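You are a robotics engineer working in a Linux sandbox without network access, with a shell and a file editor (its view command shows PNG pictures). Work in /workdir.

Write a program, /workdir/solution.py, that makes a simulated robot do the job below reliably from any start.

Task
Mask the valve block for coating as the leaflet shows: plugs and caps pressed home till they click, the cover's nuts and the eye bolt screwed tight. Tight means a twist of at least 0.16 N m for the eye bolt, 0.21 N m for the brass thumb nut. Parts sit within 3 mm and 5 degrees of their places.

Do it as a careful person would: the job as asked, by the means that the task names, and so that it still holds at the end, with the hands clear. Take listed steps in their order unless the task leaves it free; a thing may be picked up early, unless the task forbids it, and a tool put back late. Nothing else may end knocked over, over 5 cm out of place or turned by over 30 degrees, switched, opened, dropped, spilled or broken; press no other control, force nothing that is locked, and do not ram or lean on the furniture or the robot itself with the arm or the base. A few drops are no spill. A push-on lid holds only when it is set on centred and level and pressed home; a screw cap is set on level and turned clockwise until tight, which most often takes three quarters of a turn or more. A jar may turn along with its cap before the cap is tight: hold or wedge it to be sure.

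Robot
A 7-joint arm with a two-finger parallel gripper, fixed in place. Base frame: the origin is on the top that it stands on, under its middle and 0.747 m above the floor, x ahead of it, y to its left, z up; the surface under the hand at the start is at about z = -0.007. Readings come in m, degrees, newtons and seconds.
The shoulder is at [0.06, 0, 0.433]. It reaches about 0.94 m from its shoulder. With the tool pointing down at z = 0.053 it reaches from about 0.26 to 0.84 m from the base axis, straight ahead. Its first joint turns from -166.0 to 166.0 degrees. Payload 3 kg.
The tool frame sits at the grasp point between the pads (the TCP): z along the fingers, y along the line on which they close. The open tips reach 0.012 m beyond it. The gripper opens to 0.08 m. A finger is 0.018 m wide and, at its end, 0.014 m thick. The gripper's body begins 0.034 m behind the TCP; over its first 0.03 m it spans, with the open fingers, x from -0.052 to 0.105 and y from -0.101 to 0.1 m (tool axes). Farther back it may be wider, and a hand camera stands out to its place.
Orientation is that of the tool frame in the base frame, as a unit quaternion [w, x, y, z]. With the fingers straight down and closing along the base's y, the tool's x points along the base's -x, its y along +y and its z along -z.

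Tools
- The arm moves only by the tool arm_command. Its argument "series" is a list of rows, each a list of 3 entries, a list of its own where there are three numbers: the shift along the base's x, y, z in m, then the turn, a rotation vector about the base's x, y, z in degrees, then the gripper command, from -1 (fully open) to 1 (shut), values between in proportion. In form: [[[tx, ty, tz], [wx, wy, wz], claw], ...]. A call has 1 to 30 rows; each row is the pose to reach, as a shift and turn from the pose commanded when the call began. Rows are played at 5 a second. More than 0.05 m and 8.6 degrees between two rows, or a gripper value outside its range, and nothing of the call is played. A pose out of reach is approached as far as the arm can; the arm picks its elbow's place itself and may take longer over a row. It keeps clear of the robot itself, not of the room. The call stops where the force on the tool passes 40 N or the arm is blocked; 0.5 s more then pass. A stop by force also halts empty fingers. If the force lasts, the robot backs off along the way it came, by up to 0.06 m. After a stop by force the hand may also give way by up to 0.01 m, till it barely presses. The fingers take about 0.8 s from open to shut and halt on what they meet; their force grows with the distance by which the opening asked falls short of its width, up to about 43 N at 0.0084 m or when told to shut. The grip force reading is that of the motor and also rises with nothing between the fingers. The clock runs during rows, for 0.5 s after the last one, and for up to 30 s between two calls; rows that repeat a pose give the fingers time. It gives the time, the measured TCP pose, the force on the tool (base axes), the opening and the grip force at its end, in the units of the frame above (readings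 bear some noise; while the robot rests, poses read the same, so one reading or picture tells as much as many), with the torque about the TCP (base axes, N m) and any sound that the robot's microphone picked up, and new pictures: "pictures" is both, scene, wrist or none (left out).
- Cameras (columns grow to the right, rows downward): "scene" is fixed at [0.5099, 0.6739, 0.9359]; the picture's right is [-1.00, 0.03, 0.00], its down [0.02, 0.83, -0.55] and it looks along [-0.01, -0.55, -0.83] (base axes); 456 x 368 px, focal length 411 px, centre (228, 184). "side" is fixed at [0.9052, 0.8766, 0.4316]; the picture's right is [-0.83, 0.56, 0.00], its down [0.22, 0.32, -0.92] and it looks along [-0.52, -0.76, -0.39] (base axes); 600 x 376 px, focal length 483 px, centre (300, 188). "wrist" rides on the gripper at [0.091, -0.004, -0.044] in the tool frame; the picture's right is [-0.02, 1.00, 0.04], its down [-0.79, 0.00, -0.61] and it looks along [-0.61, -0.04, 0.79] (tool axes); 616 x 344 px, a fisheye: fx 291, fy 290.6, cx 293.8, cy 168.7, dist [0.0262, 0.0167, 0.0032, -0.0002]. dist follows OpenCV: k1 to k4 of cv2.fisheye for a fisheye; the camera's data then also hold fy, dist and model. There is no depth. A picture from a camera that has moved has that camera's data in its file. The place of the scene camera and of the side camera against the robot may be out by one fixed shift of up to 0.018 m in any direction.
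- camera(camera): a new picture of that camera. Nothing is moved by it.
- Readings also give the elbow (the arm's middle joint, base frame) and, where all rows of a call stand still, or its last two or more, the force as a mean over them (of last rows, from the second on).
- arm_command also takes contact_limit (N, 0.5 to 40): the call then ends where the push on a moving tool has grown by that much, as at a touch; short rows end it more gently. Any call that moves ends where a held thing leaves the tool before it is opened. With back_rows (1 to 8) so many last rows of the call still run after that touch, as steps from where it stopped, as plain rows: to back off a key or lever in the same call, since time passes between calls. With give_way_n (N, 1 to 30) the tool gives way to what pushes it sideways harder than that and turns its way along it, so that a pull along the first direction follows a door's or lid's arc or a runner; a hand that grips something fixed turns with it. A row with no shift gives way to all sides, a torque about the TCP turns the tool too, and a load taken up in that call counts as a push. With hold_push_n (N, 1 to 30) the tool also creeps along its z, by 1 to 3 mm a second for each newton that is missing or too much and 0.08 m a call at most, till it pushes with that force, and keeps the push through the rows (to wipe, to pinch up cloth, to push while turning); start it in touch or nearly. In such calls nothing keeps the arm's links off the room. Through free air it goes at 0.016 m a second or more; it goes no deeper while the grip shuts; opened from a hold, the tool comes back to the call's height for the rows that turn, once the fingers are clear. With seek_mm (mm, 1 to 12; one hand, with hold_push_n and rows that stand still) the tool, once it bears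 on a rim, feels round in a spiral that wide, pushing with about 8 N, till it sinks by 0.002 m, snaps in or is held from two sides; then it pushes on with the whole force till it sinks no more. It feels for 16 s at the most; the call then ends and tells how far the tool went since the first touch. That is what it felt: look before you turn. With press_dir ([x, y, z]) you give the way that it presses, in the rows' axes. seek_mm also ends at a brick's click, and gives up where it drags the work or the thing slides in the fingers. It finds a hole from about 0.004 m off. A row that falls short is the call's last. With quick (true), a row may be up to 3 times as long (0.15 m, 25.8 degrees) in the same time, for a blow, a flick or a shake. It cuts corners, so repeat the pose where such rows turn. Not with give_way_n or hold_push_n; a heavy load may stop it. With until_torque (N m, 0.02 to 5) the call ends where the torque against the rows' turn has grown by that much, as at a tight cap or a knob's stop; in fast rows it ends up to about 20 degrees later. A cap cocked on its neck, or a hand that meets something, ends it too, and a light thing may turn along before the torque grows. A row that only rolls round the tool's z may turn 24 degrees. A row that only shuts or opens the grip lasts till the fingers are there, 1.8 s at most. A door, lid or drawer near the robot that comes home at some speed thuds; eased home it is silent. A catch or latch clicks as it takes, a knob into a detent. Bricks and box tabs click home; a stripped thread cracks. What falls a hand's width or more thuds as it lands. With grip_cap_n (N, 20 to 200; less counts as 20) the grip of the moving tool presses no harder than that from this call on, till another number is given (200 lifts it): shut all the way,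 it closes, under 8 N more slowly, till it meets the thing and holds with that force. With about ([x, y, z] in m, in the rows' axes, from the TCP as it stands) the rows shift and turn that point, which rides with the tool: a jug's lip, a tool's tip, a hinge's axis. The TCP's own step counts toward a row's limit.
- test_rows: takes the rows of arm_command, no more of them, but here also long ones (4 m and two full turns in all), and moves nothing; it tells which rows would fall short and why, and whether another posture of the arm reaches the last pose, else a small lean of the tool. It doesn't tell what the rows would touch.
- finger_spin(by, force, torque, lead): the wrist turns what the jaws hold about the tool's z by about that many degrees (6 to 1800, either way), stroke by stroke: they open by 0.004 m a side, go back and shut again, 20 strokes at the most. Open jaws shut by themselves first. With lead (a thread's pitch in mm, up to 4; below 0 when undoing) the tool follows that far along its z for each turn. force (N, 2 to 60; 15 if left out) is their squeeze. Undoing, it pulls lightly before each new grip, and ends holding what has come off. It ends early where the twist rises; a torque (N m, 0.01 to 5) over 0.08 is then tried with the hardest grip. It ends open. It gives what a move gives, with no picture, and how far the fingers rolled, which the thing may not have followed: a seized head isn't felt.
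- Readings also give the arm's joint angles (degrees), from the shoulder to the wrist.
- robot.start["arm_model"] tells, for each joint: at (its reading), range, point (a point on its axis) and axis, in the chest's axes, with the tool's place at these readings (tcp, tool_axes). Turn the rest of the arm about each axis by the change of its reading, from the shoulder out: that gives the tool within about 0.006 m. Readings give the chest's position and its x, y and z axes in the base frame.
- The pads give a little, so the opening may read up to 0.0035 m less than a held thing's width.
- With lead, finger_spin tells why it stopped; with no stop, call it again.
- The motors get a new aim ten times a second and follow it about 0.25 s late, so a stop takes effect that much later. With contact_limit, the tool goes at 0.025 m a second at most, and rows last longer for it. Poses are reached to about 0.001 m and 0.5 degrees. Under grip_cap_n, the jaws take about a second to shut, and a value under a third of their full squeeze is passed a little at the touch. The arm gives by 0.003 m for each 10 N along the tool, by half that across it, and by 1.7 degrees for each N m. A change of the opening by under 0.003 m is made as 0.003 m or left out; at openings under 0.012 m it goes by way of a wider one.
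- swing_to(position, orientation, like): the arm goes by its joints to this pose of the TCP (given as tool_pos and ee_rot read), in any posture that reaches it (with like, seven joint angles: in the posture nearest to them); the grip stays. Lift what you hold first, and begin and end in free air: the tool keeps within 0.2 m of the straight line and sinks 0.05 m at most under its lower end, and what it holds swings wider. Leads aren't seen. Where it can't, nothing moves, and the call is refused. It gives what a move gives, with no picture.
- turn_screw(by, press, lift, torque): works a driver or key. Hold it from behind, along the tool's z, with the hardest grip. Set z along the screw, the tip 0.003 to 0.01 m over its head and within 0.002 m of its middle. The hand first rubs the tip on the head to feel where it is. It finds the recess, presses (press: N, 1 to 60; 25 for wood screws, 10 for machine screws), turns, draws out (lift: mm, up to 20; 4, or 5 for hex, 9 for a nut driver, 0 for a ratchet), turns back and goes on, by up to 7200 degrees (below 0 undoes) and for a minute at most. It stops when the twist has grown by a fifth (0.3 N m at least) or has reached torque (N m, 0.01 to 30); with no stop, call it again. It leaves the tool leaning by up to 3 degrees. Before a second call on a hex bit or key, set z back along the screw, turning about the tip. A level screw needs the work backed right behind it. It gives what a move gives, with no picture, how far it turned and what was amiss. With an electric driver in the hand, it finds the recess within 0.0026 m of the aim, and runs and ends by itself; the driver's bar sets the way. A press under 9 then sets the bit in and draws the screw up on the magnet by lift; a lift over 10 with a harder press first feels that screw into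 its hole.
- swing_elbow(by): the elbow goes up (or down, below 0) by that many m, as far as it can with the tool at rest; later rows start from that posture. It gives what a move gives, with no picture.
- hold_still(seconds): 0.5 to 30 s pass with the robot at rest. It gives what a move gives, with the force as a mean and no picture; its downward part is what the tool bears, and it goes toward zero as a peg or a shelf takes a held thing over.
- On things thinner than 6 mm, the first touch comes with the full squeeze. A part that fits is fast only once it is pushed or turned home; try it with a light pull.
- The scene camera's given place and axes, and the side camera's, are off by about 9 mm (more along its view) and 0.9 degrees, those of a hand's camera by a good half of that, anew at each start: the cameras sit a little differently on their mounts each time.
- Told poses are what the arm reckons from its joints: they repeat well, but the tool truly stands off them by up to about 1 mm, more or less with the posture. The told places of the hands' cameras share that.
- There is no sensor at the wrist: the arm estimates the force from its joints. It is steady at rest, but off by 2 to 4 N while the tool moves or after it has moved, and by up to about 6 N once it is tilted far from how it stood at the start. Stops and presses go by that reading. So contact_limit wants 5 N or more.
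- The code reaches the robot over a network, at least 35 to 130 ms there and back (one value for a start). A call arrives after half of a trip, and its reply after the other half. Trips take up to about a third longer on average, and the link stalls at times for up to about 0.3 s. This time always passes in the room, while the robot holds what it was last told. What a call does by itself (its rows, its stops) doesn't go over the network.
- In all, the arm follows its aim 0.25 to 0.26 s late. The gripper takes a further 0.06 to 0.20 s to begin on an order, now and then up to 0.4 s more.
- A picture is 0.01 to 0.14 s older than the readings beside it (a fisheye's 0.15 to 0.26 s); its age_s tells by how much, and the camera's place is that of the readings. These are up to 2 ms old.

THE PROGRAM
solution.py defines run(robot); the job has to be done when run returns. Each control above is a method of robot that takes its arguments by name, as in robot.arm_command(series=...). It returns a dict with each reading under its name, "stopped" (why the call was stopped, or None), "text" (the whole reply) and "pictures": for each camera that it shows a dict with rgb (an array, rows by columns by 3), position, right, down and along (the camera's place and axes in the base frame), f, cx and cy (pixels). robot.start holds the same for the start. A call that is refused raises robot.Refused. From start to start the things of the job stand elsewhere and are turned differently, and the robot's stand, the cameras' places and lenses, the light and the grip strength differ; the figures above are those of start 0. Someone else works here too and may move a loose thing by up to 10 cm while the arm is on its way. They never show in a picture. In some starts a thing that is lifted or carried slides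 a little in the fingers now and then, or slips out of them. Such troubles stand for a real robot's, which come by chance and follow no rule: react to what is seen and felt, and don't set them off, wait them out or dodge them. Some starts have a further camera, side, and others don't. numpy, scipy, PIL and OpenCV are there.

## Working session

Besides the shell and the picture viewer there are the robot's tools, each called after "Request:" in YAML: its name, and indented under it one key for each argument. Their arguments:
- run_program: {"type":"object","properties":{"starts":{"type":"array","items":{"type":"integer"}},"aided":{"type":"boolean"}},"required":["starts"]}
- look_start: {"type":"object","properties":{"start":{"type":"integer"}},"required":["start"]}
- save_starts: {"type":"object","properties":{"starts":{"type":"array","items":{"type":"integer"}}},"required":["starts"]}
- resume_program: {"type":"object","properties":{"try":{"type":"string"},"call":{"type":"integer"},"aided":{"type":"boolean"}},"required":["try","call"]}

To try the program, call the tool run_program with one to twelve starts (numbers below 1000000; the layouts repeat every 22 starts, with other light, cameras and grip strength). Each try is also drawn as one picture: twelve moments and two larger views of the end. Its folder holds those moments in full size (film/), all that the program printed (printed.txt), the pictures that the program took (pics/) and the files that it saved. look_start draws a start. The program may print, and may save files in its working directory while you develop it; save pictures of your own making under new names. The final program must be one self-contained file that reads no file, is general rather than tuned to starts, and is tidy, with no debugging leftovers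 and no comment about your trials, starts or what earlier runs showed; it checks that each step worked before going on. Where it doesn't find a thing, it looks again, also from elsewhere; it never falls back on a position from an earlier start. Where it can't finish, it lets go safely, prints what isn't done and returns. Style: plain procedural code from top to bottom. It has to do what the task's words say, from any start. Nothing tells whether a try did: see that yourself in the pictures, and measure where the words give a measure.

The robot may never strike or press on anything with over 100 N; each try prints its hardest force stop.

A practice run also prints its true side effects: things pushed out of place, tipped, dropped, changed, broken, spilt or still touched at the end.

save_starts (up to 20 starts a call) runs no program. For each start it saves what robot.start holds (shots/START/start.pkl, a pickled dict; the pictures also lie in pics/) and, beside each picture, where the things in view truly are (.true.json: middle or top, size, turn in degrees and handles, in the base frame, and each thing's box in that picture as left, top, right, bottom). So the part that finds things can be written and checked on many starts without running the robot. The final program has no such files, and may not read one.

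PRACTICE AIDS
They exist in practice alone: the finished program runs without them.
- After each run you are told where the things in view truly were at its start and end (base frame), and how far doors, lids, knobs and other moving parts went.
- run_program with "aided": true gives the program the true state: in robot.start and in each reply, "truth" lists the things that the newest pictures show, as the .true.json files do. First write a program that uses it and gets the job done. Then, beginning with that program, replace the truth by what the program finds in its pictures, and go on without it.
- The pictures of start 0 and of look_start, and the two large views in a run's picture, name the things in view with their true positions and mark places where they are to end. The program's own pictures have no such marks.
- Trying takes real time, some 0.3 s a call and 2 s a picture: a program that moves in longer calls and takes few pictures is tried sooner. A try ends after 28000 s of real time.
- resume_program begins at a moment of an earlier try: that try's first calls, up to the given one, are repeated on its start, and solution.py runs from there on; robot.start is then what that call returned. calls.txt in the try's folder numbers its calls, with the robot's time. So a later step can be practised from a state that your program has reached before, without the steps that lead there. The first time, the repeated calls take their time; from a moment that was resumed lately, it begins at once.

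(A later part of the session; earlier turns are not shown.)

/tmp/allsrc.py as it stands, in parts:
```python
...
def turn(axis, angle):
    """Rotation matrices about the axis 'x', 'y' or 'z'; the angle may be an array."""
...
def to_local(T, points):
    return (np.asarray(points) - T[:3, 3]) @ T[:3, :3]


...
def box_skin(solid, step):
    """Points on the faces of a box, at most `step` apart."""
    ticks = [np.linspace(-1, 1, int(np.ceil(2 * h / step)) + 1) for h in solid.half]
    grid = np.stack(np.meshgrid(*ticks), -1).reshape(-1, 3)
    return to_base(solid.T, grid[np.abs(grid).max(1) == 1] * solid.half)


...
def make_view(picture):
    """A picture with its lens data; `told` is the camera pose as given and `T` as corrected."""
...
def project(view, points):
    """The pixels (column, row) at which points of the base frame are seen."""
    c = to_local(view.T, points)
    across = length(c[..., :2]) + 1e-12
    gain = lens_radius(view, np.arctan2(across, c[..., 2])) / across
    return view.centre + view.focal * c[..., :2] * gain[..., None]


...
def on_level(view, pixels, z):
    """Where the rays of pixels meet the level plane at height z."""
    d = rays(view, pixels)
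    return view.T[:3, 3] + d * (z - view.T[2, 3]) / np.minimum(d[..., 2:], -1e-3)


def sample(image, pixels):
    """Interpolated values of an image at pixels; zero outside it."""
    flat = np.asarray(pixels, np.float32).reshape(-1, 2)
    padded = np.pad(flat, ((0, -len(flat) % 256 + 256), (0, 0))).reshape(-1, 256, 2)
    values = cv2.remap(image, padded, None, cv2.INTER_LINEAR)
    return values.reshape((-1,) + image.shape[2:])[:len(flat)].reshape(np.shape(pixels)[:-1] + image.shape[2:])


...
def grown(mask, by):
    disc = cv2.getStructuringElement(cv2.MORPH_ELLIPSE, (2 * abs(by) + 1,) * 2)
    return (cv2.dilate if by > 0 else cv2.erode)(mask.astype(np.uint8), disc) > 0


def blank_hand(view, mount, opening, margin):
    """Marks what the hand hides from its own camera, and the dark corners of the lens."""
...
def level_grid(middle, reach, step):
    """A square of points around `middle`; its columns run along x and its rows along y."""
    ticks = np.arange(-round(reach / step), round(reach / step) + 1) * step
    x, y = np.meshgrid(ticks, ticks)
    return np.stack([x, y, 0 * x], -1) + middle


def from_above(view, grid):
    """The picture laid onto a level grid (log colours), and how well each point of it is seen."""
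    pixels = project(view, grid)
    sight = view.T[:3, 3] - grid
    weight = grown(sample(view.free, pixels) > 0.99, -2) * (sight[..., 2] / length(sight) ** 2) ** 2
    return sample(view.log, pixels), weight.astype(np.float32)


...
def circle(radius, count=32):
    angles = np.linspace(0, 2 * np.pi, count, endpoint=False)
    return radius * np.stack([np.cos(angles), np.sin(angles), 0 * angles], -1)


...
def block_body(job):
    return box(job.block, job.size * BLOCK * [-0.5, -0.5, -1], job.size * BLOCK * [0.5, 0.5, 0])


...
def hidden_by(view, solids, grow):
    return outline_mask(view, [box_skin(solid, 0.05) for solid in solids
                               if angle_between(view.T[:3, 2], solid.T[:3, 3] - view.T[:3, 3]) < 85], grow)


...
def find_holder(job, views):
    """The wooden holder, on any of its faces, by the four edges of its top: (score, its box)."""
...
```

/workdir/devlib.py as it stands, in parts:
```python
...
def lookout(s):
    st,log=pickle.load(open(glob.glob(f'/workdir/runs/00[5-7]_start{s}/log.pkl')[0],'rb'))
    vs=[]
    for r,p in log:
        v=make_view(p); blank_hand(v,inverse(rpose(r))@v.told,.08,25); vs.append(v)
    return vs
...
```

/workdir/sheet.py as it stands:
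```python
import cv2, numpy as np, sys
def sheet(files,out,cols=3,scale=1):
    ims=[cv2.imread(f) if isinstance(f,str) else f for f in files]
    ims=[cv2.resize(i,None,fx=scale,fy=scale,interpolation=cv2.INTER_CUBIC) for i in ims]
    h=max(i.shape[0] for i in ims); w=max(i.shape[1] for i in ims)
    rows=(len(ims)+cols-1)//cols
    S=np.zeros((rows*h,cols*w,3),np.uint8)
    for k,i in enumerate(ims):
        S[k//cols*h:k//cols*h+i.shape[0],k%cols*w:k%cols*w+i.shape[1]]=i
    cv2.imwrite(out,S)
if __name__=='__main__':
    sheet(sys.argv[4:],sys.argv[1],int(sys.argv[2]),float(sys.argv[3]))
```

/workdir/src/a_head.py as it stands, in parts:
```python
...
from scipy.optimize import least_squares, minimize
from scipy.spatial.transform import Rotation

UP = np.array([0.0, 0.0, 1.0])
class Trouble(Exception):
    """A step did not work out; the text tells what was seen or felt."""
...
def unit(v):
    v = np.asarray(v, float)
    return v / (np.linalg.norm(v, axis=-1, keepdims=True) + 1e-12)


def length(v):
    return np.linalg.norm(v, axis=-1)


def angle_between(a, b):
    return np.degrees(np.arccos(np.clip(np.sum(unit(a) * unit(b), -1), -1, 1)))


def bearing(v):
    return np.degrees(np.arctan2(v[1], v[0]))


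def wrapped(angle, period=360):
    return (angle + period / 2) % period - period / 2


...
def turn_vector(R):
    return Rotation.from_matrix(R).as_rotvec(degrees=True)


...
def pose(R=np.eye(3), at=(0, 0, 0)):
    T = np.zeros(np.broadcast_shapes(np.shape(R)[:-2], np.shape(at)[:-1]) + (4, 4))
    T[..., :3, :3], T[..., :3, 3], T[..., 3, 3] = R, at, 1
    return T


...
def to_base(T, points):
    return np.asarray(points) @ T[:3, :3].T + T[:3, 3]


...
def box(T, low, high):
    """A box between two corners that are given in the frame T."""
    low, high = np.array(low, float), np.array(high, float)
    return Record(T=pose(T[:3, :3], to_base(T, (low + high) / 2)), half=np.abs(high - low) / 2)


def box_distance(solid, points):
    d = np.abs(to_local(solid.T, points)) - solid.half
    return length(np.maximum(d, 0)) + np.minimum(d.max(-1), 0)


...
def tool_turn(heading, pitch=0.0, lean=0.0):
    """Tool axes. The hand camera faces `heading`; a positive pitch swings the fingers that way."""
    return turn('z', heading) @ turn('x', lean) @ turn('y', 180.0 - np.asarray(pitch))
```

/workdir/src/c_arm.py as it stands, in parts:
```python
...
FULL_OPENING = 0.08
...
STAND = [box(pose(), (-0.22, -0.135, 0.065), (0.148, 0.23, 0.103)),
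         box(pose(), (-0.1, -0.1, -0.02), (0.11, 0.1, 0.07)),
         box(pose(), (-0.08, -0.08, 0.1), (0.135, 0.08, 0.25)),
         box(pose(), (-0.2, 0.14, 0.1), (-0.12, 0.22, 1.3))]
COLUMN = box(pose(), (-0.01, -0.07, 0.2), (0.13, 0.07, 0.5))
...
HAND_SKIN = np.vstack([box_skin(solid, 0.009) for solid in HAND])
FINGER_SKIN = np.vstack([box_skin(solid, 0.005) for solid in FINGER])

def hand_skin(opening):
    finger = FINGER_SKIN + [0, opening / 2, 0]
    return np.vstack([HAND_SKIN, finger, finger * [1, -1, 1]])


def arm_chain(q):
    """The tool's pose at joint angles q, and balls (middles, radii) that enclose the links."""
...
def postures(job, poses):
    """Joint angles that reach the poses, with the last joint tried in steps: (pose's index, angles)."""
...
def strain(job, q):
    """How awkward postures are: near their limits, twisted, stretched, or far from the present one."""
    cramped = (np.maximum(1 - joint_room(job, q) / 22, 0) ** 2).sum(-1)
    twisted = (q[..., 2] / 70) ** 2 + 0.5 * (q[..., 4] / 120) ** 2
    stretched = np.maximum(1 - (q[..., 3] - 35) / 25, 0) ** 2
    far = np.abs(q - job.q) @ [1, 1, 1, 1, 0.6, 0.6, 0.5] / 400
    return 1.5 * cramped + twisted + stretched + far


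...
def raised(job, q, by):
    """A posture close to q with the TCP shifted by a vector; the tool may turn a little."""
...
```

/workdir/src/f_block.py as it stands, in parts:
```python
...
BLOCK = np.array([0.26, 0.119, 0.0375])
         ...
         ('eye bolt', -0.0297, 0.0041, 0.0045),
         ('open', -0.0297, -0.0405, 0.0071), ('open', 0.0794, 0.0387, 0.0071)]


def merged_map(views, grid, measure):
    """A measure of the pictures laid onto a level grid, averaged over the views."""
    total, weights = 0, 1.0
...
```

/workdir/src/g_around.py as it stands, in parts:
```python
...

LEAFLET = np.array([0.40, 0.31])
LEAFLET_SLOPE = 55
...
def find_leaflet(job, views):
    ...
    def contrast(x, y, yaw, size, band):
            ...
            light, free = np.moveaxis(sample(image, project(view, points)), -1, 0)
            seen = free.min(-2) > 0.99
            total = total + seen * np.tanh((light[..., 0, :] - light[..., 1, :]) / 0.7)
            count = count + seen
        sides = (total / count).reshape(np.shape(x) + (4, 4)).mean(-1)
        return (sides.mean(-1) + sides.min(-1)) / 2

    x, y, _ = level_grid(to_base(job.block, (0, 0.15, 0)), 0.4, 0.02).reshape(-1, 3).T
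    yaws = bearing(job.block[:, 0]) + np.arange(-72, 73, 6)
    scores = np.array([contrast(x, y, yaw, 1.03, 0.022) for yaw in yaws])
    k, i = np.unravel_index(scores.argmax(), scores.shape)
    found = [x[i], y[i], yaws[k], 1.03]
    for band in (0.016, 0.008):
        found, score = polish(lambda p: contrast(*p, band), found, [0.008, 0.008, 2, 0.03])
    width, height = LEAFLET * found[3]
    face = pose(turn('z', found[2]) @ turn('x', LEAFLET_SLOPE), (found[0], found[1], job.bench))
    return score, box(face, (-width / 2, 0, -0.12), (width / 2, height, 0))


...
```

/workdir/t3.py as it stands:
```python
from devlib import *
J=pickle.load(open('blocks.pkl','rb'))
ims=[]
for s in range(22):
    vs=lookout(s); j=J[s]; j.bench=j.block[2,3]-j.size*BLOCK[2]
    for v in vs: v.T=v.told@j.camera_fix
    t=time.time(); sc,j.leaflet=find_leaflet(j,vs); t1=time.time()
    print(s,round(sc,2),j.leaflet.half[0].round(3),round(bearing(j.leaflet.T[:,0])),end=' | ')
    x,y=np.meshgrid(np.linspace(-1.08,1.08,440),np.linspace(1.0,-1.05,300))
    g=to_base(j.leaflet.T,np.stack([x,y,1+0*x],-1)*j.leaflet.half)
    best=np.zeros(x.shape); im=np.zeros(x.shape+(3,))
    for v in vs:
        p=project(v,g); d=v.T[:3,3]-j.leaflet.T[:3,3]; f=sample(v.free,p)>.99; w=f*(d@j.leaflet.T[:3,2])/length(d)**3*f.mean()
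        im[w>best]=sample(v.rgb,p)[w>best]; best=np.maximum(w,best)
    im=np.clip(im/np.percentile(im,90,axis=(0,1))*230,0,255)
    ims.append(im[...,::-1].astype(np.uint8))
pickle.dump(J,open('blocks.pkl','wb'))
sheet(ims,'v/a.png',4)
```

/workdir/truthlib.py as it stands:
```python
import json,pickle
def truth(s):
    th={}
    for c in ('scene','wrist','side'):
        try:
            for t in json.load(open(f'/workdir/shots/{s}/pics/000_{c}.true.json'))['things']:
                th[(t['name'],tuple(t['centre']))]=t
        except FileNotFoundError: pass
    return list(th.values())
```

View /workdir/v/a.png

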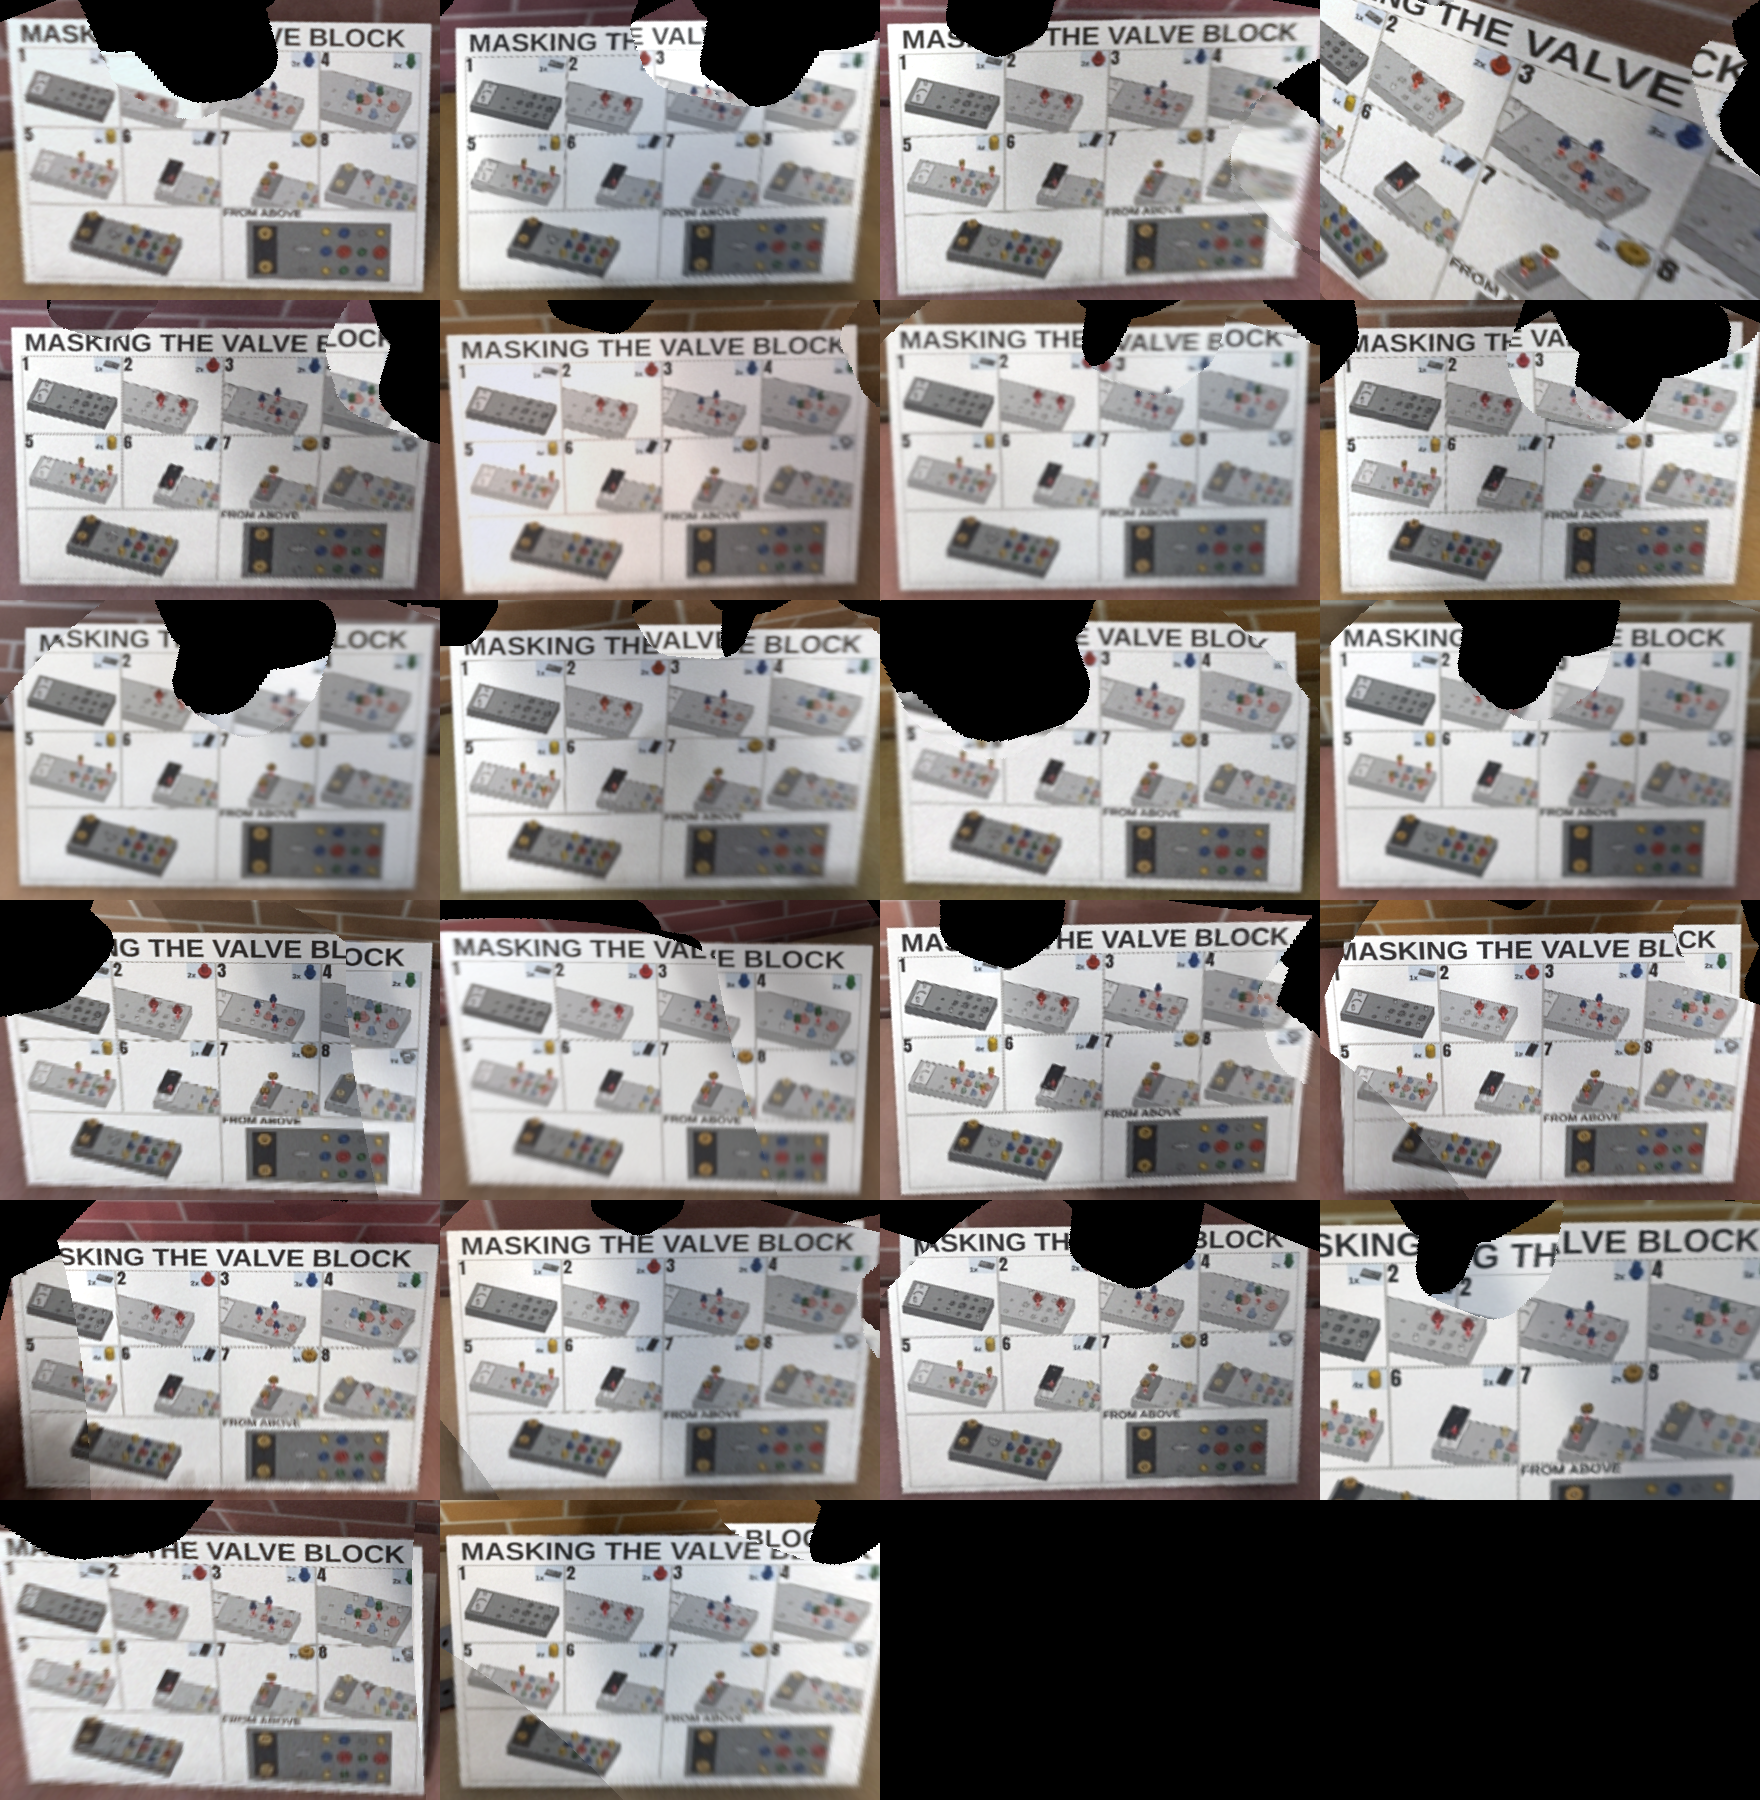

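```bash
cd /workdir && python - <<'E'
s=open('src/g_around.py').read()
old=s[s.index("    yaws = bearing(job.block[:, 0]) + np.arange(-72"):s.index("    for band in (0.016")]
new='''    trials = [(bearing(job.block[:, 0]) + yaw, size) for yaw in range(-72, 73, 6) for size in (0.98, 1.07, 1.16)]
    scores = np.array([contrast(x, y, yaw, size, 0.02) for yaw, size in trials])
    k, i = np.unravel_index(scores.argmax(), scores.shape)
    found = [x[i], y[i], *trials[k]]
'''
s=s.replace(old,new).replace("LEAFLET = np.array([0.40, 0.31])","LEAFLET = np.array([0.40, 0.295])")
open('src/g_around.py','w').write(s)
s=open('src/c_arm.py').read()
s=s.replace('''    far = np.abs(q - job.q) @ [1, 1, 1, 1, 0.6, 0.6, 0.5] / 400
    return 1.5 * cramped + twisted + stretched + far''','''    far = np.abs(q - job.q) @ [1, 1, 1, 1, 0.6, 0.6, 0.5] / 400
    return 1.5 * cramped + twisted + stretched + far''')
open('src/c_arm.py','w').write(s)
E
python t3.py; cat > src/d_space.py <<'E'
# ---------------------------------------------------------------- free space

WIDE_OPEN = 0.03
WALL_GAP = 0.14


def padded(solid, by):
    return Record(T=solid.T, half=solid.half + by)


def extend_room(job, points):
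    """Walls are taken to be at least WALL_GAP beyond the hull of all that is known to be in the room."""
    job.room = ConvexHull(np.vstack([job.room.points, np.reshape(points, (-1, 3))[:, :2]]))


def wall_distance(job, points):
    sides = job.room.equations
    return WALL_GAP - (points[..., :2] @ sides[:, :2].T + sides[:, 2]).max(-1)


def furniture(job):
    """The large things that both the arm and the hand have to keep clear of."""
    solids = [padded(solid, 0.005) for solid in STAND]
    if job.leaflet is None:
        return solids + [box(pose(), (-1, -1, 0), (1.2, 1, 0.29))]
    solids += [block_body(job), padded(job.leaflet, 0.015)]
    return solids + ([padded(job.holder, 0.003)] if job.holder else [])


def obstacles(job, without=None):
    """All boxes that the hand has to keep clear of."""
    if job.leaflet is None:
        return furniture(job)
    parts = [solid for part in job.parts if part is not without and part is not job.held
             for solid in part_boxes(job, part)]
    return furniture(job) + block_fittings(job) + parts


def hand_clearance(job, T, opening, solids):
    """How far the hand stays from the boxes, and all but its fingers from the bench and the walls."""
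    fingers = to_base(T, finger_skin(opening))
    body = to_base(T, HAND_SKIN)
    least = min(WIDE_OPEN, body[:, 2].min() - job.bench, wall_distance(job, body[::7]).min())
    for points, reach, spare in ((fingers, 0.04 + opening / 2, 0), (body, 0.13, 0.002)):
        middle, lowest = points.mean(0), points[:, 2].min()
        for solid in solids + [COLUMN]:
            top = solid.T[2, 3] + np.abs(solid.T[2, :3]) @ solid.half
            if top > lowest - least - spare and box_distance(solid, middle) < reach + least:
                near = points[points[:, 2] <= top + least + spare]
                least = min(least, box_distance(solid, near).min() - spare)
                if least < -0.01:
                    return least
    return least


def arm_clearance(job, q):
    _, middles, radii = arm_chain(q)
    gaps = [box_distance(solid, middles) - radii for solid in furniture(job)]
    gaps += [middles[:, 2] - radii - job.bench - 0.025, wall_distance(job, middles) - radii + 0.03,
             (box_distance(COLUMN, middles) - radii)[4:]]
    return min(WIDE_OPEN, np.concatenate(gaps).min())


def clearance(job, q, solids):
    """The least gap that the arm, the hand and what it holds leave in a posture."""
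    T = arm_chain(q)[0]
    gaps = [arm_clearance(job, q), hand_clearance(job, T, job.opening, solids), T[2, 3] - 0.016 - job.bench]
    if job.held:
        load = to_base(T @ job.in_hand, np.vstack(shape(job, job.held.kind))[::3])
        gaps += [load[:, 2].min() - job.bench] + [box_distance(solid, load).min() for solid in solids]
    return min(gaps)


def best_posture(job, poses, costs, fits=lambda index, q: True):
    """The cheapest of the poses that the arm reaches and that `fits`: (its index, posture, cost) or None."""
    index, q = postures(job, poses)
    cost = np.asarray(costs)[index] + strain(job, q)
    tried = np.zeros(len(poses), int)
    for k in np.argsort(cost):
        if tried[index[k]] < 4:
            tried[index[k]] += 1
            if arm_clearance(job, q[k]) > 0.008:
                if fits(index[k], q[k]):
                    return index[k], q[k], cost[k]
                tried[index[k]] = 4
    return None


def leg_is_clear(job, a, b, solids):
    """Whether the joints can go straight from a to b; gaps may be as narrow as at the leg's ends."""
    ends = [(arm_chain(q)[0][:3, 3], clearance(job, q, solids)) for q in (a, b)]
    count = int(np.abs(b - a) @ [0.8, 0.8, 0.7, 0.6, 0.25, 0.25, 0.15]) + 3
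    for share in sorted(np.linspace(0, 1, count)[1:-1], key=lambda s: s * 7 % 1):
        q = a + share * (b - a)
        at = arm_chain(q)[0][:3, 3]
        needed = min([0.02] + [gap - 0.002 + 0.1 * length(at - end) for end, gap in ends])
        if clearance(job, q, solids) < needed:
            return False
    return True


def route(job, goal):
    """Postures that lead from the present one to `goal` through free space, or None."""
    solids = obstacles(job)
    heights = [arm_chain(q)[0][2, 3] for q in (job.q, goal)]

    def is_clear(stops):
        return (all(clearance(job, q, solids) > 0.012 for q in stops)
                and all(leg_is_clear(job, a, b, solids) for a, b in zip([job.q] + stops, stops + [goal])))

    if is_clear([]):
        return [goal]
    for detour in (False, True):
        for level in (0.11, 0.17, 0.25, 0.34, 0.44):
            stops = [raised(job, q, UP * max(level - z, 0)) for q, z in zip((job.q, goal), heights)]
            if detour:
                middle = (stops[0] + stops[1]) / 2
                at = arm_chain(middle)[0][:3, 3]
                stops.insert(1, raised(job, middle, np.r_[job.middle[:2], level + 0.05] - at))
            stops = [q for q in stops if min(np.abs(q - job.q).max(), np.abs(q - goal).max()) > 1]
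            if stops and is_clear(stops):
                return stops + [goal]
    return None


E
cat > src/e_moves.py <<'E'
# ---------------------------------------------------------------- moving and looking

def take_readings(job, reply):
    w, x, y, z = reply['ee_rot']
    job.tool = pose(Rotation.from_quat([x, y, z, w]).as_matrix(), reply['tool_pos'])
    job.q, job.opening = np.array(reply['joint angles'], float), reply['opening']
    job.force = np.array(reply['wrist_force'], float)


def call(job, control, **arguments):
    """Works one control of the robot and takes over its readings."""
    try:
        reply = getattr(job.robot, control)(**arguments)
    except job.robot.Refused as refusal:
        raise Trouble(f'the robot refused {control}: {refusal}') from refusal
    take_readings(job, reply)
    return reply


def move(job, T, step=0.02, rest=0, **options):
    """Takes the tool straight to a pose, `step` in each row, and stays there for `rest` rows."""
    shift, spin = T[:3, 3] - job.tool[:3, 3], turn_vector(T[:3, :3] @ job.tool[:3, :3].T)
    count = min(int(max(length(shift) / step, length(spin) / 6)) + 1, 30 - rest)
    shares = np.minimum(np.arange(1, count + rest + 1) / count, 1)
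    rows = [[(share * shift).tolist(), (share * spin).tolist(), job.claw] for share in shares]
    return call(job, 'arm_command', series=rows, **options)


def move_freely(job, T, step=0.02):
    reply = move(job, T, step)
    if reply['stopped'] or length(T[:3, 3] - job.tool[:3, 3]) > 0.004:
        raise Trouble(f'a move ended short: {reply["stopped"]}')


def stay(job, rows, **options):
    return call(job, 'arm_command', series=[[[0, 0, 0], [0, 0, 0], job.claw]] * rows, **options)


def set_fingers(job, opening):
    job.claw = float(np.clip(1 - 2 * opening / FULL_OPENING, -1, 1))
    return stay(job, 2)


def swing(job, q, T=None):
    """Takes the joints straight to a posture, in parts where the tool would swing wide."""
    line = np.array([arm_chain(job.q + share * (q - job.q))[0][:3, 3] for share in np.linspace(0, 1, 9)])
    wide = length(line - np.linspace(line[0], line[-1], 9)).max() > 0.14
    if wide or line[:, 2].min() < line[[0, -1], 2].min() - 0.035:
        swing(job, (job.q + q) / 2)
    T = arm_chain(q)[0] if T is None else T
    x, y, z, w = Rotation.from_matrix(T[:3, :3]).as_quat().tolist()
    reply = call(job, 'swing_to', position=T[:3, 3].tolist(), orientation=[w, x, y, z], like=q.tolist())
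    if reply['stopped']:
        raise Trouble(f'a swing ended short: {reply["stopped"]}')


def travel(job, T, q):
    """Takes the tool through free space to a pose, in the posture q."""
    stops = route(job, q)
    if stops is None:
        raise Trouble('no free way leads there')
    for stop in stops[:-1]:
        swing(job, stop)
    swing(job, q, T)


def look(job):
    """A picture from the hand camera, once the arm has come to rest."""
    call(job, 'hold_still', seconds=0.5)
    view = make_view(job.robot.camera(camera='wrist')['pictures']['wrist'])
    view.T = view.told @ job.camera_fix
    blank_hand(view, job.mount @ job.camera_fix, job.opening, 5 if job.calibrated else 25)
    return view


def in_sight(eye, point, solids):
    line = point + unit(eye - point) * np.arange(0.012, length(eye - point), 0.006)[:, None]
    return all(box_distance(solid, line).min() > 0.004 for solid in solids)


def look_at(job, point, distance, from_side=UP, facing=None):
    """Looks at a point from about that far and, as nearly as the arm can, from the given side."""
    mount, solids = job.mount @ job.camera_fix, obstacles(job)
    heading, pitch, lean, rise, far = (v.ravel() for v in np.meshgrid(
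        np.arange(0, 360, 20.0), [-60, -40, -20, 0, 20], [-20, 0, 20], [-0.2, 0.05], [1, 1.4, 2], indexing='ij'))
    R = tool_turn(heading, pitch, lean)
    sight = np.einsum('nij,nj->ni', R @ mount[:3, :3], unit(np.c_[0 * rise, rise, 0 * rise + 1]))
    eyes = point - sight * distance * far[:, None]
    poses = pose(R, eyes - R @ mount[:3, 3])
    costs = (angle_between(-sight, from_side) / 25) ** 2 + 3 * (far - 1) + np.abs(lean) / 150
    if facing is not None:
        costs += (wrapped(heading - facing) / 40) ** 2
    chosen = np.argsort(costs)[:600]
    screens = [solid for solid in (job.leaflet, job.holder, *STAND) if solid]
    found = best_posture(job, poses[chosen], costs[chosen], lambda i, q: (
        in_sight(eyes[chosen[i]], point, screens) and clearance(job, q, solids) > 0.02))
    if found is None:
        raise Trouble('there is no place to look from')
    travel(job, poses[chosen[found[0]]], found[1])
    return look(job)


E
python - <<'E'
s=open('/workdir/src/c_arm.py').read()
s=s.replace('''def hand_skin(opening):
    finger = FINGER_SKIN + [0, opening / 2, 0]
    return np.vstack([HAND_SKIN, finger, finger * [1, -1, 1]])''','''def finger_skin(opening):
    finger = FINGER_SKIN + [0, opening / 2, 0]
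    return np.vstack([finger, finger * [1, -1, 1]])''')
open('/workdir/src/c_arm.py','w').write(s)
s=open('/workdir/src/a_head.py').read()
s=s.replace("from scipy.spatial.transform","from scipy.spatial import ConvexHull\nfrom scipy.spatial.transform")
open('/workdir/src/a_head.py','w').write(s)
E
python -c "
from devlib import *
print(len(HAND_SKIN),len(FINGER_SKIN))
for s in range(22):
    st=pickle.load(open(f'shots/{s}/start.pkl','rb')); p=st['pictures']['scene']; aim=p['position']+p['along']*(-p['position'][2]/p['along'][2])
    print(s,st['tool_pos'],np.round(st['elbow'],2),p['position'].round(2),aim[:2].round(2))
"
```

```text
0 0.64 0.204 -135 | 1 0.73 0.2 -14 | 2 0.41 0.229 -48 | 3 0.56 0.234 -83 | 4 0.63 0.206 -31 | 5 0.71 0.206 -50 | 6 0.64 0.201 -46 | 7 0.68 0.219 -3 | 8 0.5 0.226 -10 | 9 0.64 0.218 -23 | 10 0.68 0.201 -106 | 11 0.61 0.209 -12 | 12 0.6 0.229 173 | 13 0.54 0.226 172 | 14 0.54 0.216 -17 | 15 0.66 0.234 -35 | 16 0.59 0.215 45 | 17 0.62 0.217 5 | 18 0.64 0.212 -7 | 19 0.65 0.231 -46 | 20 0.58 0.199 -165 | 21 0.64 0.209 -3 | 2150 232
0 [0.3274, 0.3581, 0.3307] [0.08 0.03 0.76] [0.51 0.67 0.94] [0.49 0.05]
1 [0.5415, -0.0472, 0.3453] [ 0.12 -0.02  0.75] [-0.22  0.34  0.9 ] [0.44 0.24]
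2 [0.5265, -0.1895, 0.2601] [ 0.17 -0.07  0.73] [-0.37 -0.26  0.6 ] [ 0.52 -0.37]
3 [0.2846, -0.4044, 0.2518] [ 0.11 -0.09  0.74] [0.6  0.63 0.71] [ 0.25 -0.03]
4 [0.4727, 0.286, 0.288] [0.15 0.06 0.74] [ 0.66 -0.71  0.73] [0.33 0.22]
5 [0.4234, -0.2948, 0.2584] [ 0.14 -0.06  0.74] [0.22 0.48 0.69] [ 0.13 -0.03]
6 [0.4739, 0.1035, 0.3363] [0.07 0.   0.76] [ 0.59 -0.86  0.83] [0.48 0.05]
7 [0.4625, 0.1453, 0.2789] [0.11 0.02 0.75] [ 1.13 -0.27  0.63] [0.29 0.3 ]
8 [0.4605, 0.318, 0.3083] [0.14 0.06 0.74] [ 0.94 -0.51  1.13] [0.35 0.24]
9 [0.4545, -0.2252, 0.3109] [ 0.11 -0.03  0.76] [ 0.91 -0.4   0.81] [0.39 0.25]
10 [0.5498, 0.0991, 0.2795] [0.17 0.02 0.74] [0.31 1.05 0.67] [0.27 0.22]
11 [0.4513, 0.3307, 0.326] [0.13 0.06 0.75] [ 0.83 -0.44  0.89] [0.41 0.3 ]
12 [0.2762, 0.468, 0.3071] [0.11 0.1  0.74] [1.2  0.52 0.71] [0.43 0.23]
13 [0.2847, 0.3719, 0.3172] [0.07 0.03 0.76] [1.21 0.74 1.  ] [0.3  0.31]
14 [0.2562, 0.3336, 0.3171] [ 0.05 -0.01  0.76] [ 1.05 -0.52  0.76] [0.35 0.08]
15 [0.4721, -0.1127, 0.3179] [ 0.07 -0.04  0.76] [ 0.56 -0.94  0.59] [ 0.41 -0.05]
16 [0.5422, 0.0467, 0.2815] [0.16 0.01 0.74] [1.13 0.39 0.83] [0.29 0.14]
17 [0.4721, -0.1127, 0.3371] [ 0.06 -0.03  0.76] [ 1.14 -0.17  0.75] [0.46 0.19]
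18 [0.5585, -0.0444, 0.248] [ 0.19 -0.02  0.73] [1.1  0.35 0.84] [0.45 0.11]
19 [0.3773, 0.3146, 0.2512] [0.13 0.06 0.75] [ 0.46 -0.76  0.8 ] [0.48 0.08]
20 [0.4194, 0.1415, 0.3366] [ 0.03 -0.01  0.76] [0.88 0.98 0.71] [0.32 0.31]
21 [0.4101, 0.2593, 0.2477] [0.13 0.05 0.75] [ 1.12 -0.47  0.68] [0.48 0.24]
```

```bash
cd /workdir && cat > t3.py <<'E'
from devlib import *
J=pickle.load(open('blocks.pkl','rb'))
ims=[np.full((600,600,3),255,np.uint8) for _ in range(2)]
for im in ims:
    for k in range(-3,4): cv2.line(im,(300+k*90,0),(300+k*90,600),(220,220,220) if k else (0,0,0));cv2.line(im,(0,250+k*90),(600,250+k*90),(220,220,220) if k else (0,0,0))
col={'red':(0,0,255),'blu':(255,0,0),'gre':(0,160,0),'yel':(0,220,220),'bra':(0,110,180),'eye':(200,0,200),'fla':(0,0,0)}
for s in range(22):
    vs=lookout(s); j=J[s]
    for v in vs: v.T=v.told@j.camera_fix
    _,j.holder=find_holder(j,vs)
    for t in truth(s):
        if t['size'][0]>.06: continue
        g=level_grid(np.array(t['centre']),.04,.002)
        l,w=max((from_above(v,g) for v in vs),key=lambda a:a[1].min())
        if w.min()==0: continue
        rb=l[...,[0,2]]-l[...,1:2]; bg=np.median(np.r_[rb[0],rb[-1],rb[:,0],rb[:,-1]],0); c=rb[13:28,13:28].reshape(-1,2); d=length(c-bg); fg=c[d>np.percentile(d,85)].mean(0)
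        P=lambda a:(int(300+a[0]*180),int(250-a[1]*180))
        cv2.circle(ims[0],P(fg),2,col[t['name'][:3]],-1); cv2.circle(ims[0],P(bg),1,(150,150,150),-1); cv2.circle(ims[1],P(fg-bg),2,col[t['name'][:3]],-1)
pickle.dump(J,open('blocks.pkl','wb'))
sheet(ims,'v/a.png',2)
E
python t3.py
```

```text
(no output)
```

View /workdir/v/a.png

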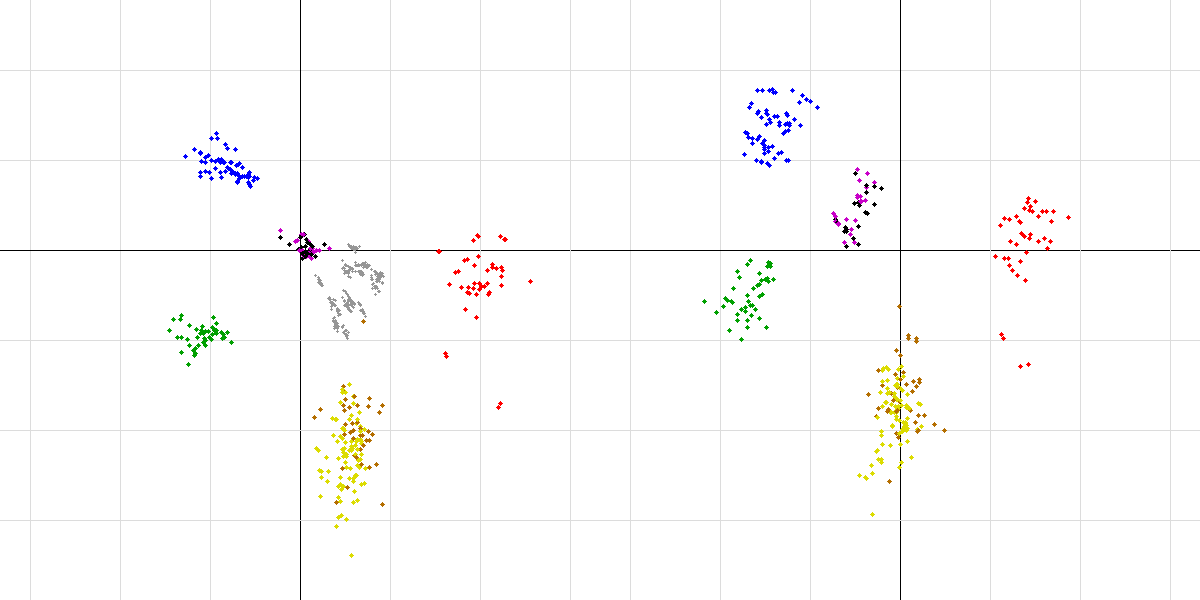

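```bash
cd /workdir && cat > src/h_parts.py <<'E'
# ---------------------------------------------------------------- the parts

def lathe(*rings):
    """A convex round piece from its rings, each as radius and height in mm."""
    return np.vstack([circle(radius, 24) + UP * height for radius, height in rings]) / 1000


def plug(colour, tip, stem, flange, lying):
    pieces = [lathe((tip, 0), (stem - 0.4, 3), (stem, 12)), lathe((flange, 12), (flange, 15)),
              lathe((5.5, 15), (5.5, 33))]
    return Record(colour=colour, pieces=pieces, tilts=lying + (0, 180))


def ring_pieces(radius, thickness, height):
    section = circle(thickness, 10) + [radius, 0, 0]
    return [(np.vstack([section @ turn('y', a), section @ turn('y', a + 20)]) + UP * height) / 1000
            for a in range(0, 360, 20)]


# A part's frame has z along its axis as fitted, from its lowest point. It can rest at the given
# tilts of that axis from the upright; it then leans about its x.
KINDS = {
    'red': plug('red', 6.5, 9.3, 12.5, (90, 111, 72)),
    'blue': plug('blue', 4.2, 6.5, 9.5, (102.5, 72)),
    'green': plug('green', 2.2, 4.4, 7.5, (96, 72)),
    'cap': Record(colour='yellow', tilts=(90, 0, 180), pieces=[lathe((7.7, 0), (7.7, 23.3), (6, 25))]),
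    'nut': Record(colour='yellow', tilts=(0, 90), pieces=[lathe((12.3, 0), (12.3, 17))]),
    'eye bolt': Record(colour='grey', tilts=(101,), pieces=[
        lathe((3.4, 0), (3.4, 12)), lathe((9.5, 12), (9.5, 16)), *ring_pieces(12.3, 4.2, 32.5)]),
    'cover': Record(colour='grey', tilts=(0,),
                    pieces=[box_skin(box(pose(), (-0.022, -0.05, 0), (0.022, 0.05, 0.013)), 0.02)]),
}
HUES = {'red': (1.0, -0.2), 'blue': (-0.42, 0.47), 'green': (-0.54, -0.47), 'yellow': (0.28, -1.08),
        'grey': (0.04, 0.01)}
# The areas in square mm that the parts may show to a camera.
AREAS = {'red': (220, 1000), 'blue': (150, 800), 'green': (100, 700), 'cap': (130, 490), 'nut': (490, 1100),
         'eye bolt': (200, 1600), 'cover': (2200, 7000)}


def shape(job, kind):
    return [job.size * piece for piece in KINDS[kind].pieces]


def height_of(job, kind):
    return np.vstack(shape(job, kind))[:, 2].max()


def part_boxes(job, part):
    if part.T is None:
        reach = 0.056 if part.kind == 'cover' else 0.028 if part.kind == 'eye bolt' else 0.017
        return [box(pose(at=part.at), (-reach, -reach, -0.01), (reach, reach, 0.018))]
    pieces = shape(job, part.kind)
    pieces = pieces[:2] + [np.vstack(pieces[2:])] if len(pieces) > 3 else pieces
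    return [box(part.T, piece.min(0), piece.max(0)) for piece in pieces]


def hue_of(log):
    """Red and blue against green."""
    return log[..., ::2] - log[..., 1:2]


def colour_share(job, hue, colour, ground):
    """About 1 where a hue is that colour's, and 0 or less where it is the ground's or another part's."""
    own = np.array(job.hues[colour])
    others = [ground] + [other for name, other in job.hues.items() if name != colour]
    return np.min([(hue - other) @ (own - other) / length(own - other) ** 2 for other in others], 0)


def learn_ground(job, views):
    """The hues of the bench and of the block in this light."""
    rim = to_base(job.block, circle(1, 60) * [0.19, 0.12, 0] - UP * BLOCK[2])
    top = to_base(job.block, circle(1, 30) * [0.06, 0.05, 0])
    for name, points in (('bench', rim), ('grey', top)):
        seen = [hue_of(sample(view.log, project(view, points)))[sample(view.free, project(view, points)) > 0.99]
                for view in views]
        job.hues[name] = np.median(np.vstack(seen), 0)


def floor_under(job, point):
    """The height of the face that a thing at this point would lie on."""
    for solid in (block_body(job), job.holder):
        if solid and np.all(np.abs(to_local(solid.T, point)[:2]) < solid.half[:2]):
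            return solid.T[2, 3] + solid.half[2]
    return job.bench


def spot_parts(job, view, free):
    """Patches of the parts' colours and sizes in a view: (kind, middle, area, hue)."""
    hue, found = hue_of(view.log), []
    masks = {colour: colour_share(job, hue, colour, job.hues['bench']) > 0.5 for colour in HUES}
    coloured = masks['red'] | masks['blue'] | masks['green'] | masks['yellow']
    masks['grey'] = grown(grown(masks['grey'] & ~grown(coloured, 2), 2), -2)
    for colour, mask in masks.items():
        usable = free & ~hidden_by(view, [block_body(job), *block_fittings(job)], 2) if colour == 'grey' else free
        count, labels, stats, middles = cv2.connectedComponentsWithStats((mask & usable).astype(np.uint8))
        cut = np.bincount(labels[~grown(np.pad(usable[1:-1, 1:-1], 1), -1)], minlength=count)
        for i in np.flatnonzero((stats[:, 4] > 20) & (cut < 4)):
            for level in (job.block[2, 3], job.holder.T[2, 3] + job.holder.half[2], job.bench):
                at = on_level(view, middles[i], level + 0.009)
                if floor_under(job, at) >= level - 1e-6:
                    break
            sight = view.T[:3, 3] - at
            area = stats[i, 4] * (1000 * length(sight) / view.focal[0] / job.size) ** 2
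            compact = length(stats[i, 2:4]) ** 2 < 9 * stats[i, 4]
            if compact and length(sight) < 0.75 and angle_between(sight, UP) < 62 and length(at[:2]) < 1:
                found += [(kind, at, area, np.median(hue[labels == i], 0)) for kind in KINDS
                          if KINDS[kind].colour == colour and AREAS[kind][0] < area < AREAS[kind][1]]
    return found


E
cat >> src/f_block.py <<'E'
def block_fittings(job):
    """Boxes around the studs and the flange."""
    corners = [((x - radius, y - radius, 0), (x + radius, y + radius, top)) for _, x, y, radius, top in STUDS]
    return [box(job.block, *job.size * np.array(pair)) for pair in corners + [FLANGE]]


E
python - <<'E'
s=open('/workdir/src/f_block.py').read()
s=s.replace('''('open', 0.0794, 0.0387, 0.0071)]
''','''('open', 0.0794, 0.0387, 0.0071)]
STUDS = [('cap', x, y, 0.0045, 0.02) for x in (0.0131, 0.1126) for y in (0.041, -0.041)]
STUDS += [('nut', -0.098, y, 0.0035, 0.0305) for y in (0.034, -0.034)]
FLANGE = ((-0.12, -0.05, 0), (-0.076, 0.05, 0.004))
''')
open('/workdir/src/f_block.py','w').write(s)
E
cat > t4.py <<'E'
from devlib import *
J=pickle.load(open('blocks.pkl','rb'))
N={'red':'red','blu':'blue','gre':'green','yel':'cap','bra':'nut','eye':'eye bolt','fla':'cover'}
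import collections
A=collections.defaultdict(list)
for s in range(22):
    vs=lookout(s); j=J[s]
    for v in vs: v.T=v.told@j.camera_fix
    j.hues=dict(HUES); learn_ground(j,vs)
    T=[t for t in truth(s) if t['size'][0]<.06]; cnt=[0]*len(T); fp=[]
    t0=time.time()
    for v in vs:
        free=(v.free>.5)&~hidden_by(v,[j.leaflet,*STAND[:3]],3)
        for k,at,area,h in spot_parts(j,v,free):
            d=[length(at-t['centre']) if KINDS[N[t['name'][:3]]].colour==KINDS[k].colour else 1 for t in T]; i=np.argmin(d)
            if d[i]<.02: cnt[i]+=1; A[N[T[i]['name'][:3]]].append((area,d[i]*1000))
            else: fp.append((k,at[:2].round(2).tolist(),int(area)))
    print(s,round(time.time()-t0,1),[(t['name'][:3],c) for t,c in zip(T,cnt) if c<2],len(fp),fp[:4])
for k,a in A.items(): print(k,np.percentile(np.array(a),[2,10,50,90,98],axis=0).T.round(1).tolist())
E
python t4.py
```

```text
0 0.4 [] 6 [('red', [0.21, -0.73], 595), ('red', [0.24, -0.75], 472), ('red', [0.33, -0.58], 320), ('eye bolt', [0.1, -0.41], 231)]
1 0.3 [('bra', 1), ('bra', 0)] 2 [('eye bolt', [0.85, -0.36], 219), ('cap', [-0.23, 0.64], 259)]
2 0.3 [] 4 [('eye bolt', [0.31, -0.81], 207), ('eye bolt', [0.23, -0.87], 263), ('eye bolt', [0.28, -0.88], 264), ('eye bolt', [0.34, -0.88], 281)]
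3 0.3 [] 0 []
4 0.3 [] 0 []
5 0.3 [] 0 []
6 0.3 [] 1 [('eye bolt', [0.48, 0.86], 312)]
7 0.3 [] 13 [('cap', [-0.47, 0.21], 267), ('nut', [-0.28, 0.58], 1073), ('cap', [-0.33, 0.61], 402), ('eye bolt', [-0.37, 0.58], 1063)]
8 0.3 [] 6 [('eye bolt', [-0.3, 0.7], 654), ('eye bolt', [-0.25, 0.67], 241), ('eye bolt', [-0.23, 0.75], 805), ('eye bolt', [-0.19, 0.75], 504)]
9 0.3 [('bra', 1)] 1 [('cap', [-0.39, 0.14], 381)]
10 0.3 [('blu', 1), ('bra', 1)] 1 [('cap', [0.68, -0.42], 208)]
11 0.3 [] 2 [('eye bolt', [-0.13, 0.76], 210), ('eye bolt', [-0.16, 0.75], 340)]
12 0.3 [] 5 [('eye bolt', [-0.05, 0.57], 211), ('eye bolt', [-0.1, 0.61], 216), ('eye bolt', [-0.06, 0.65], 207), ('eye bolt', [-0.07, 0.62], 256)]
13 0.3 [] 5 [('eye bolt', [-0.29, 0.29], 205), ('eye bolt', [-0.29, 0.43], 238), ('eye bolt', [-0.26, 0.5], 265), ('eye bolt', [-0.3, 0.58], 288)]
14 0.3 [] 0 []
15 0.3 [] 1 [('nut', [0.36, 0.76], 560)]
16 0.3 [] 3 [('red', [0.43, 0.46], 243), ('red', [0.45, 0.48], 238), ('red', [0.48, 0.48], 230)]
17 0.3 [] 0 []
18 0.3 [] 0 []
19 0.4 [] 2 [('eye bolt', [-0.24, 0.72], 547), ('eye bolt', [-0.19, 0.76], 244)]
20 0.3 [] 0 []
21 0.3 [] 0 []
red [[461.4, 509.6, 587.7, 686.0, 763.7], [1.8, 2.2, 4.5, 8.0, 9.9]]
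blue [[220.1, 258.7, 337.2, 396.0, 456.5], [0.7, 1.2, 2.6, 4.1, 5.5]]
green [[256.9, 289.4, 350.3, 405.0, 428.3], [1.0, 1.5, 3.3, 5.3, 7.0]]
nut [[160.8, 280.8, 507.4, 597.0, 648.2], [1.1, 1.5, 2.7, 4.2, 6.9]]
cap [[325.0, 362.4, 456.3, 555.2, 612.7], [0.9, 1.6, 3.0, 4.8, 6.2]]
eye bolt [[476.1, 586.9, 769.8, 985.6, 1151.6], [0.7, 2.6, 4.3, 6.7, 8.5]]
cover [[3246.2, 3562.6, 4235.1, 4599.0, 4772.9], [1.3, 1.9, 3.8, 5.4, 6.1]]
```

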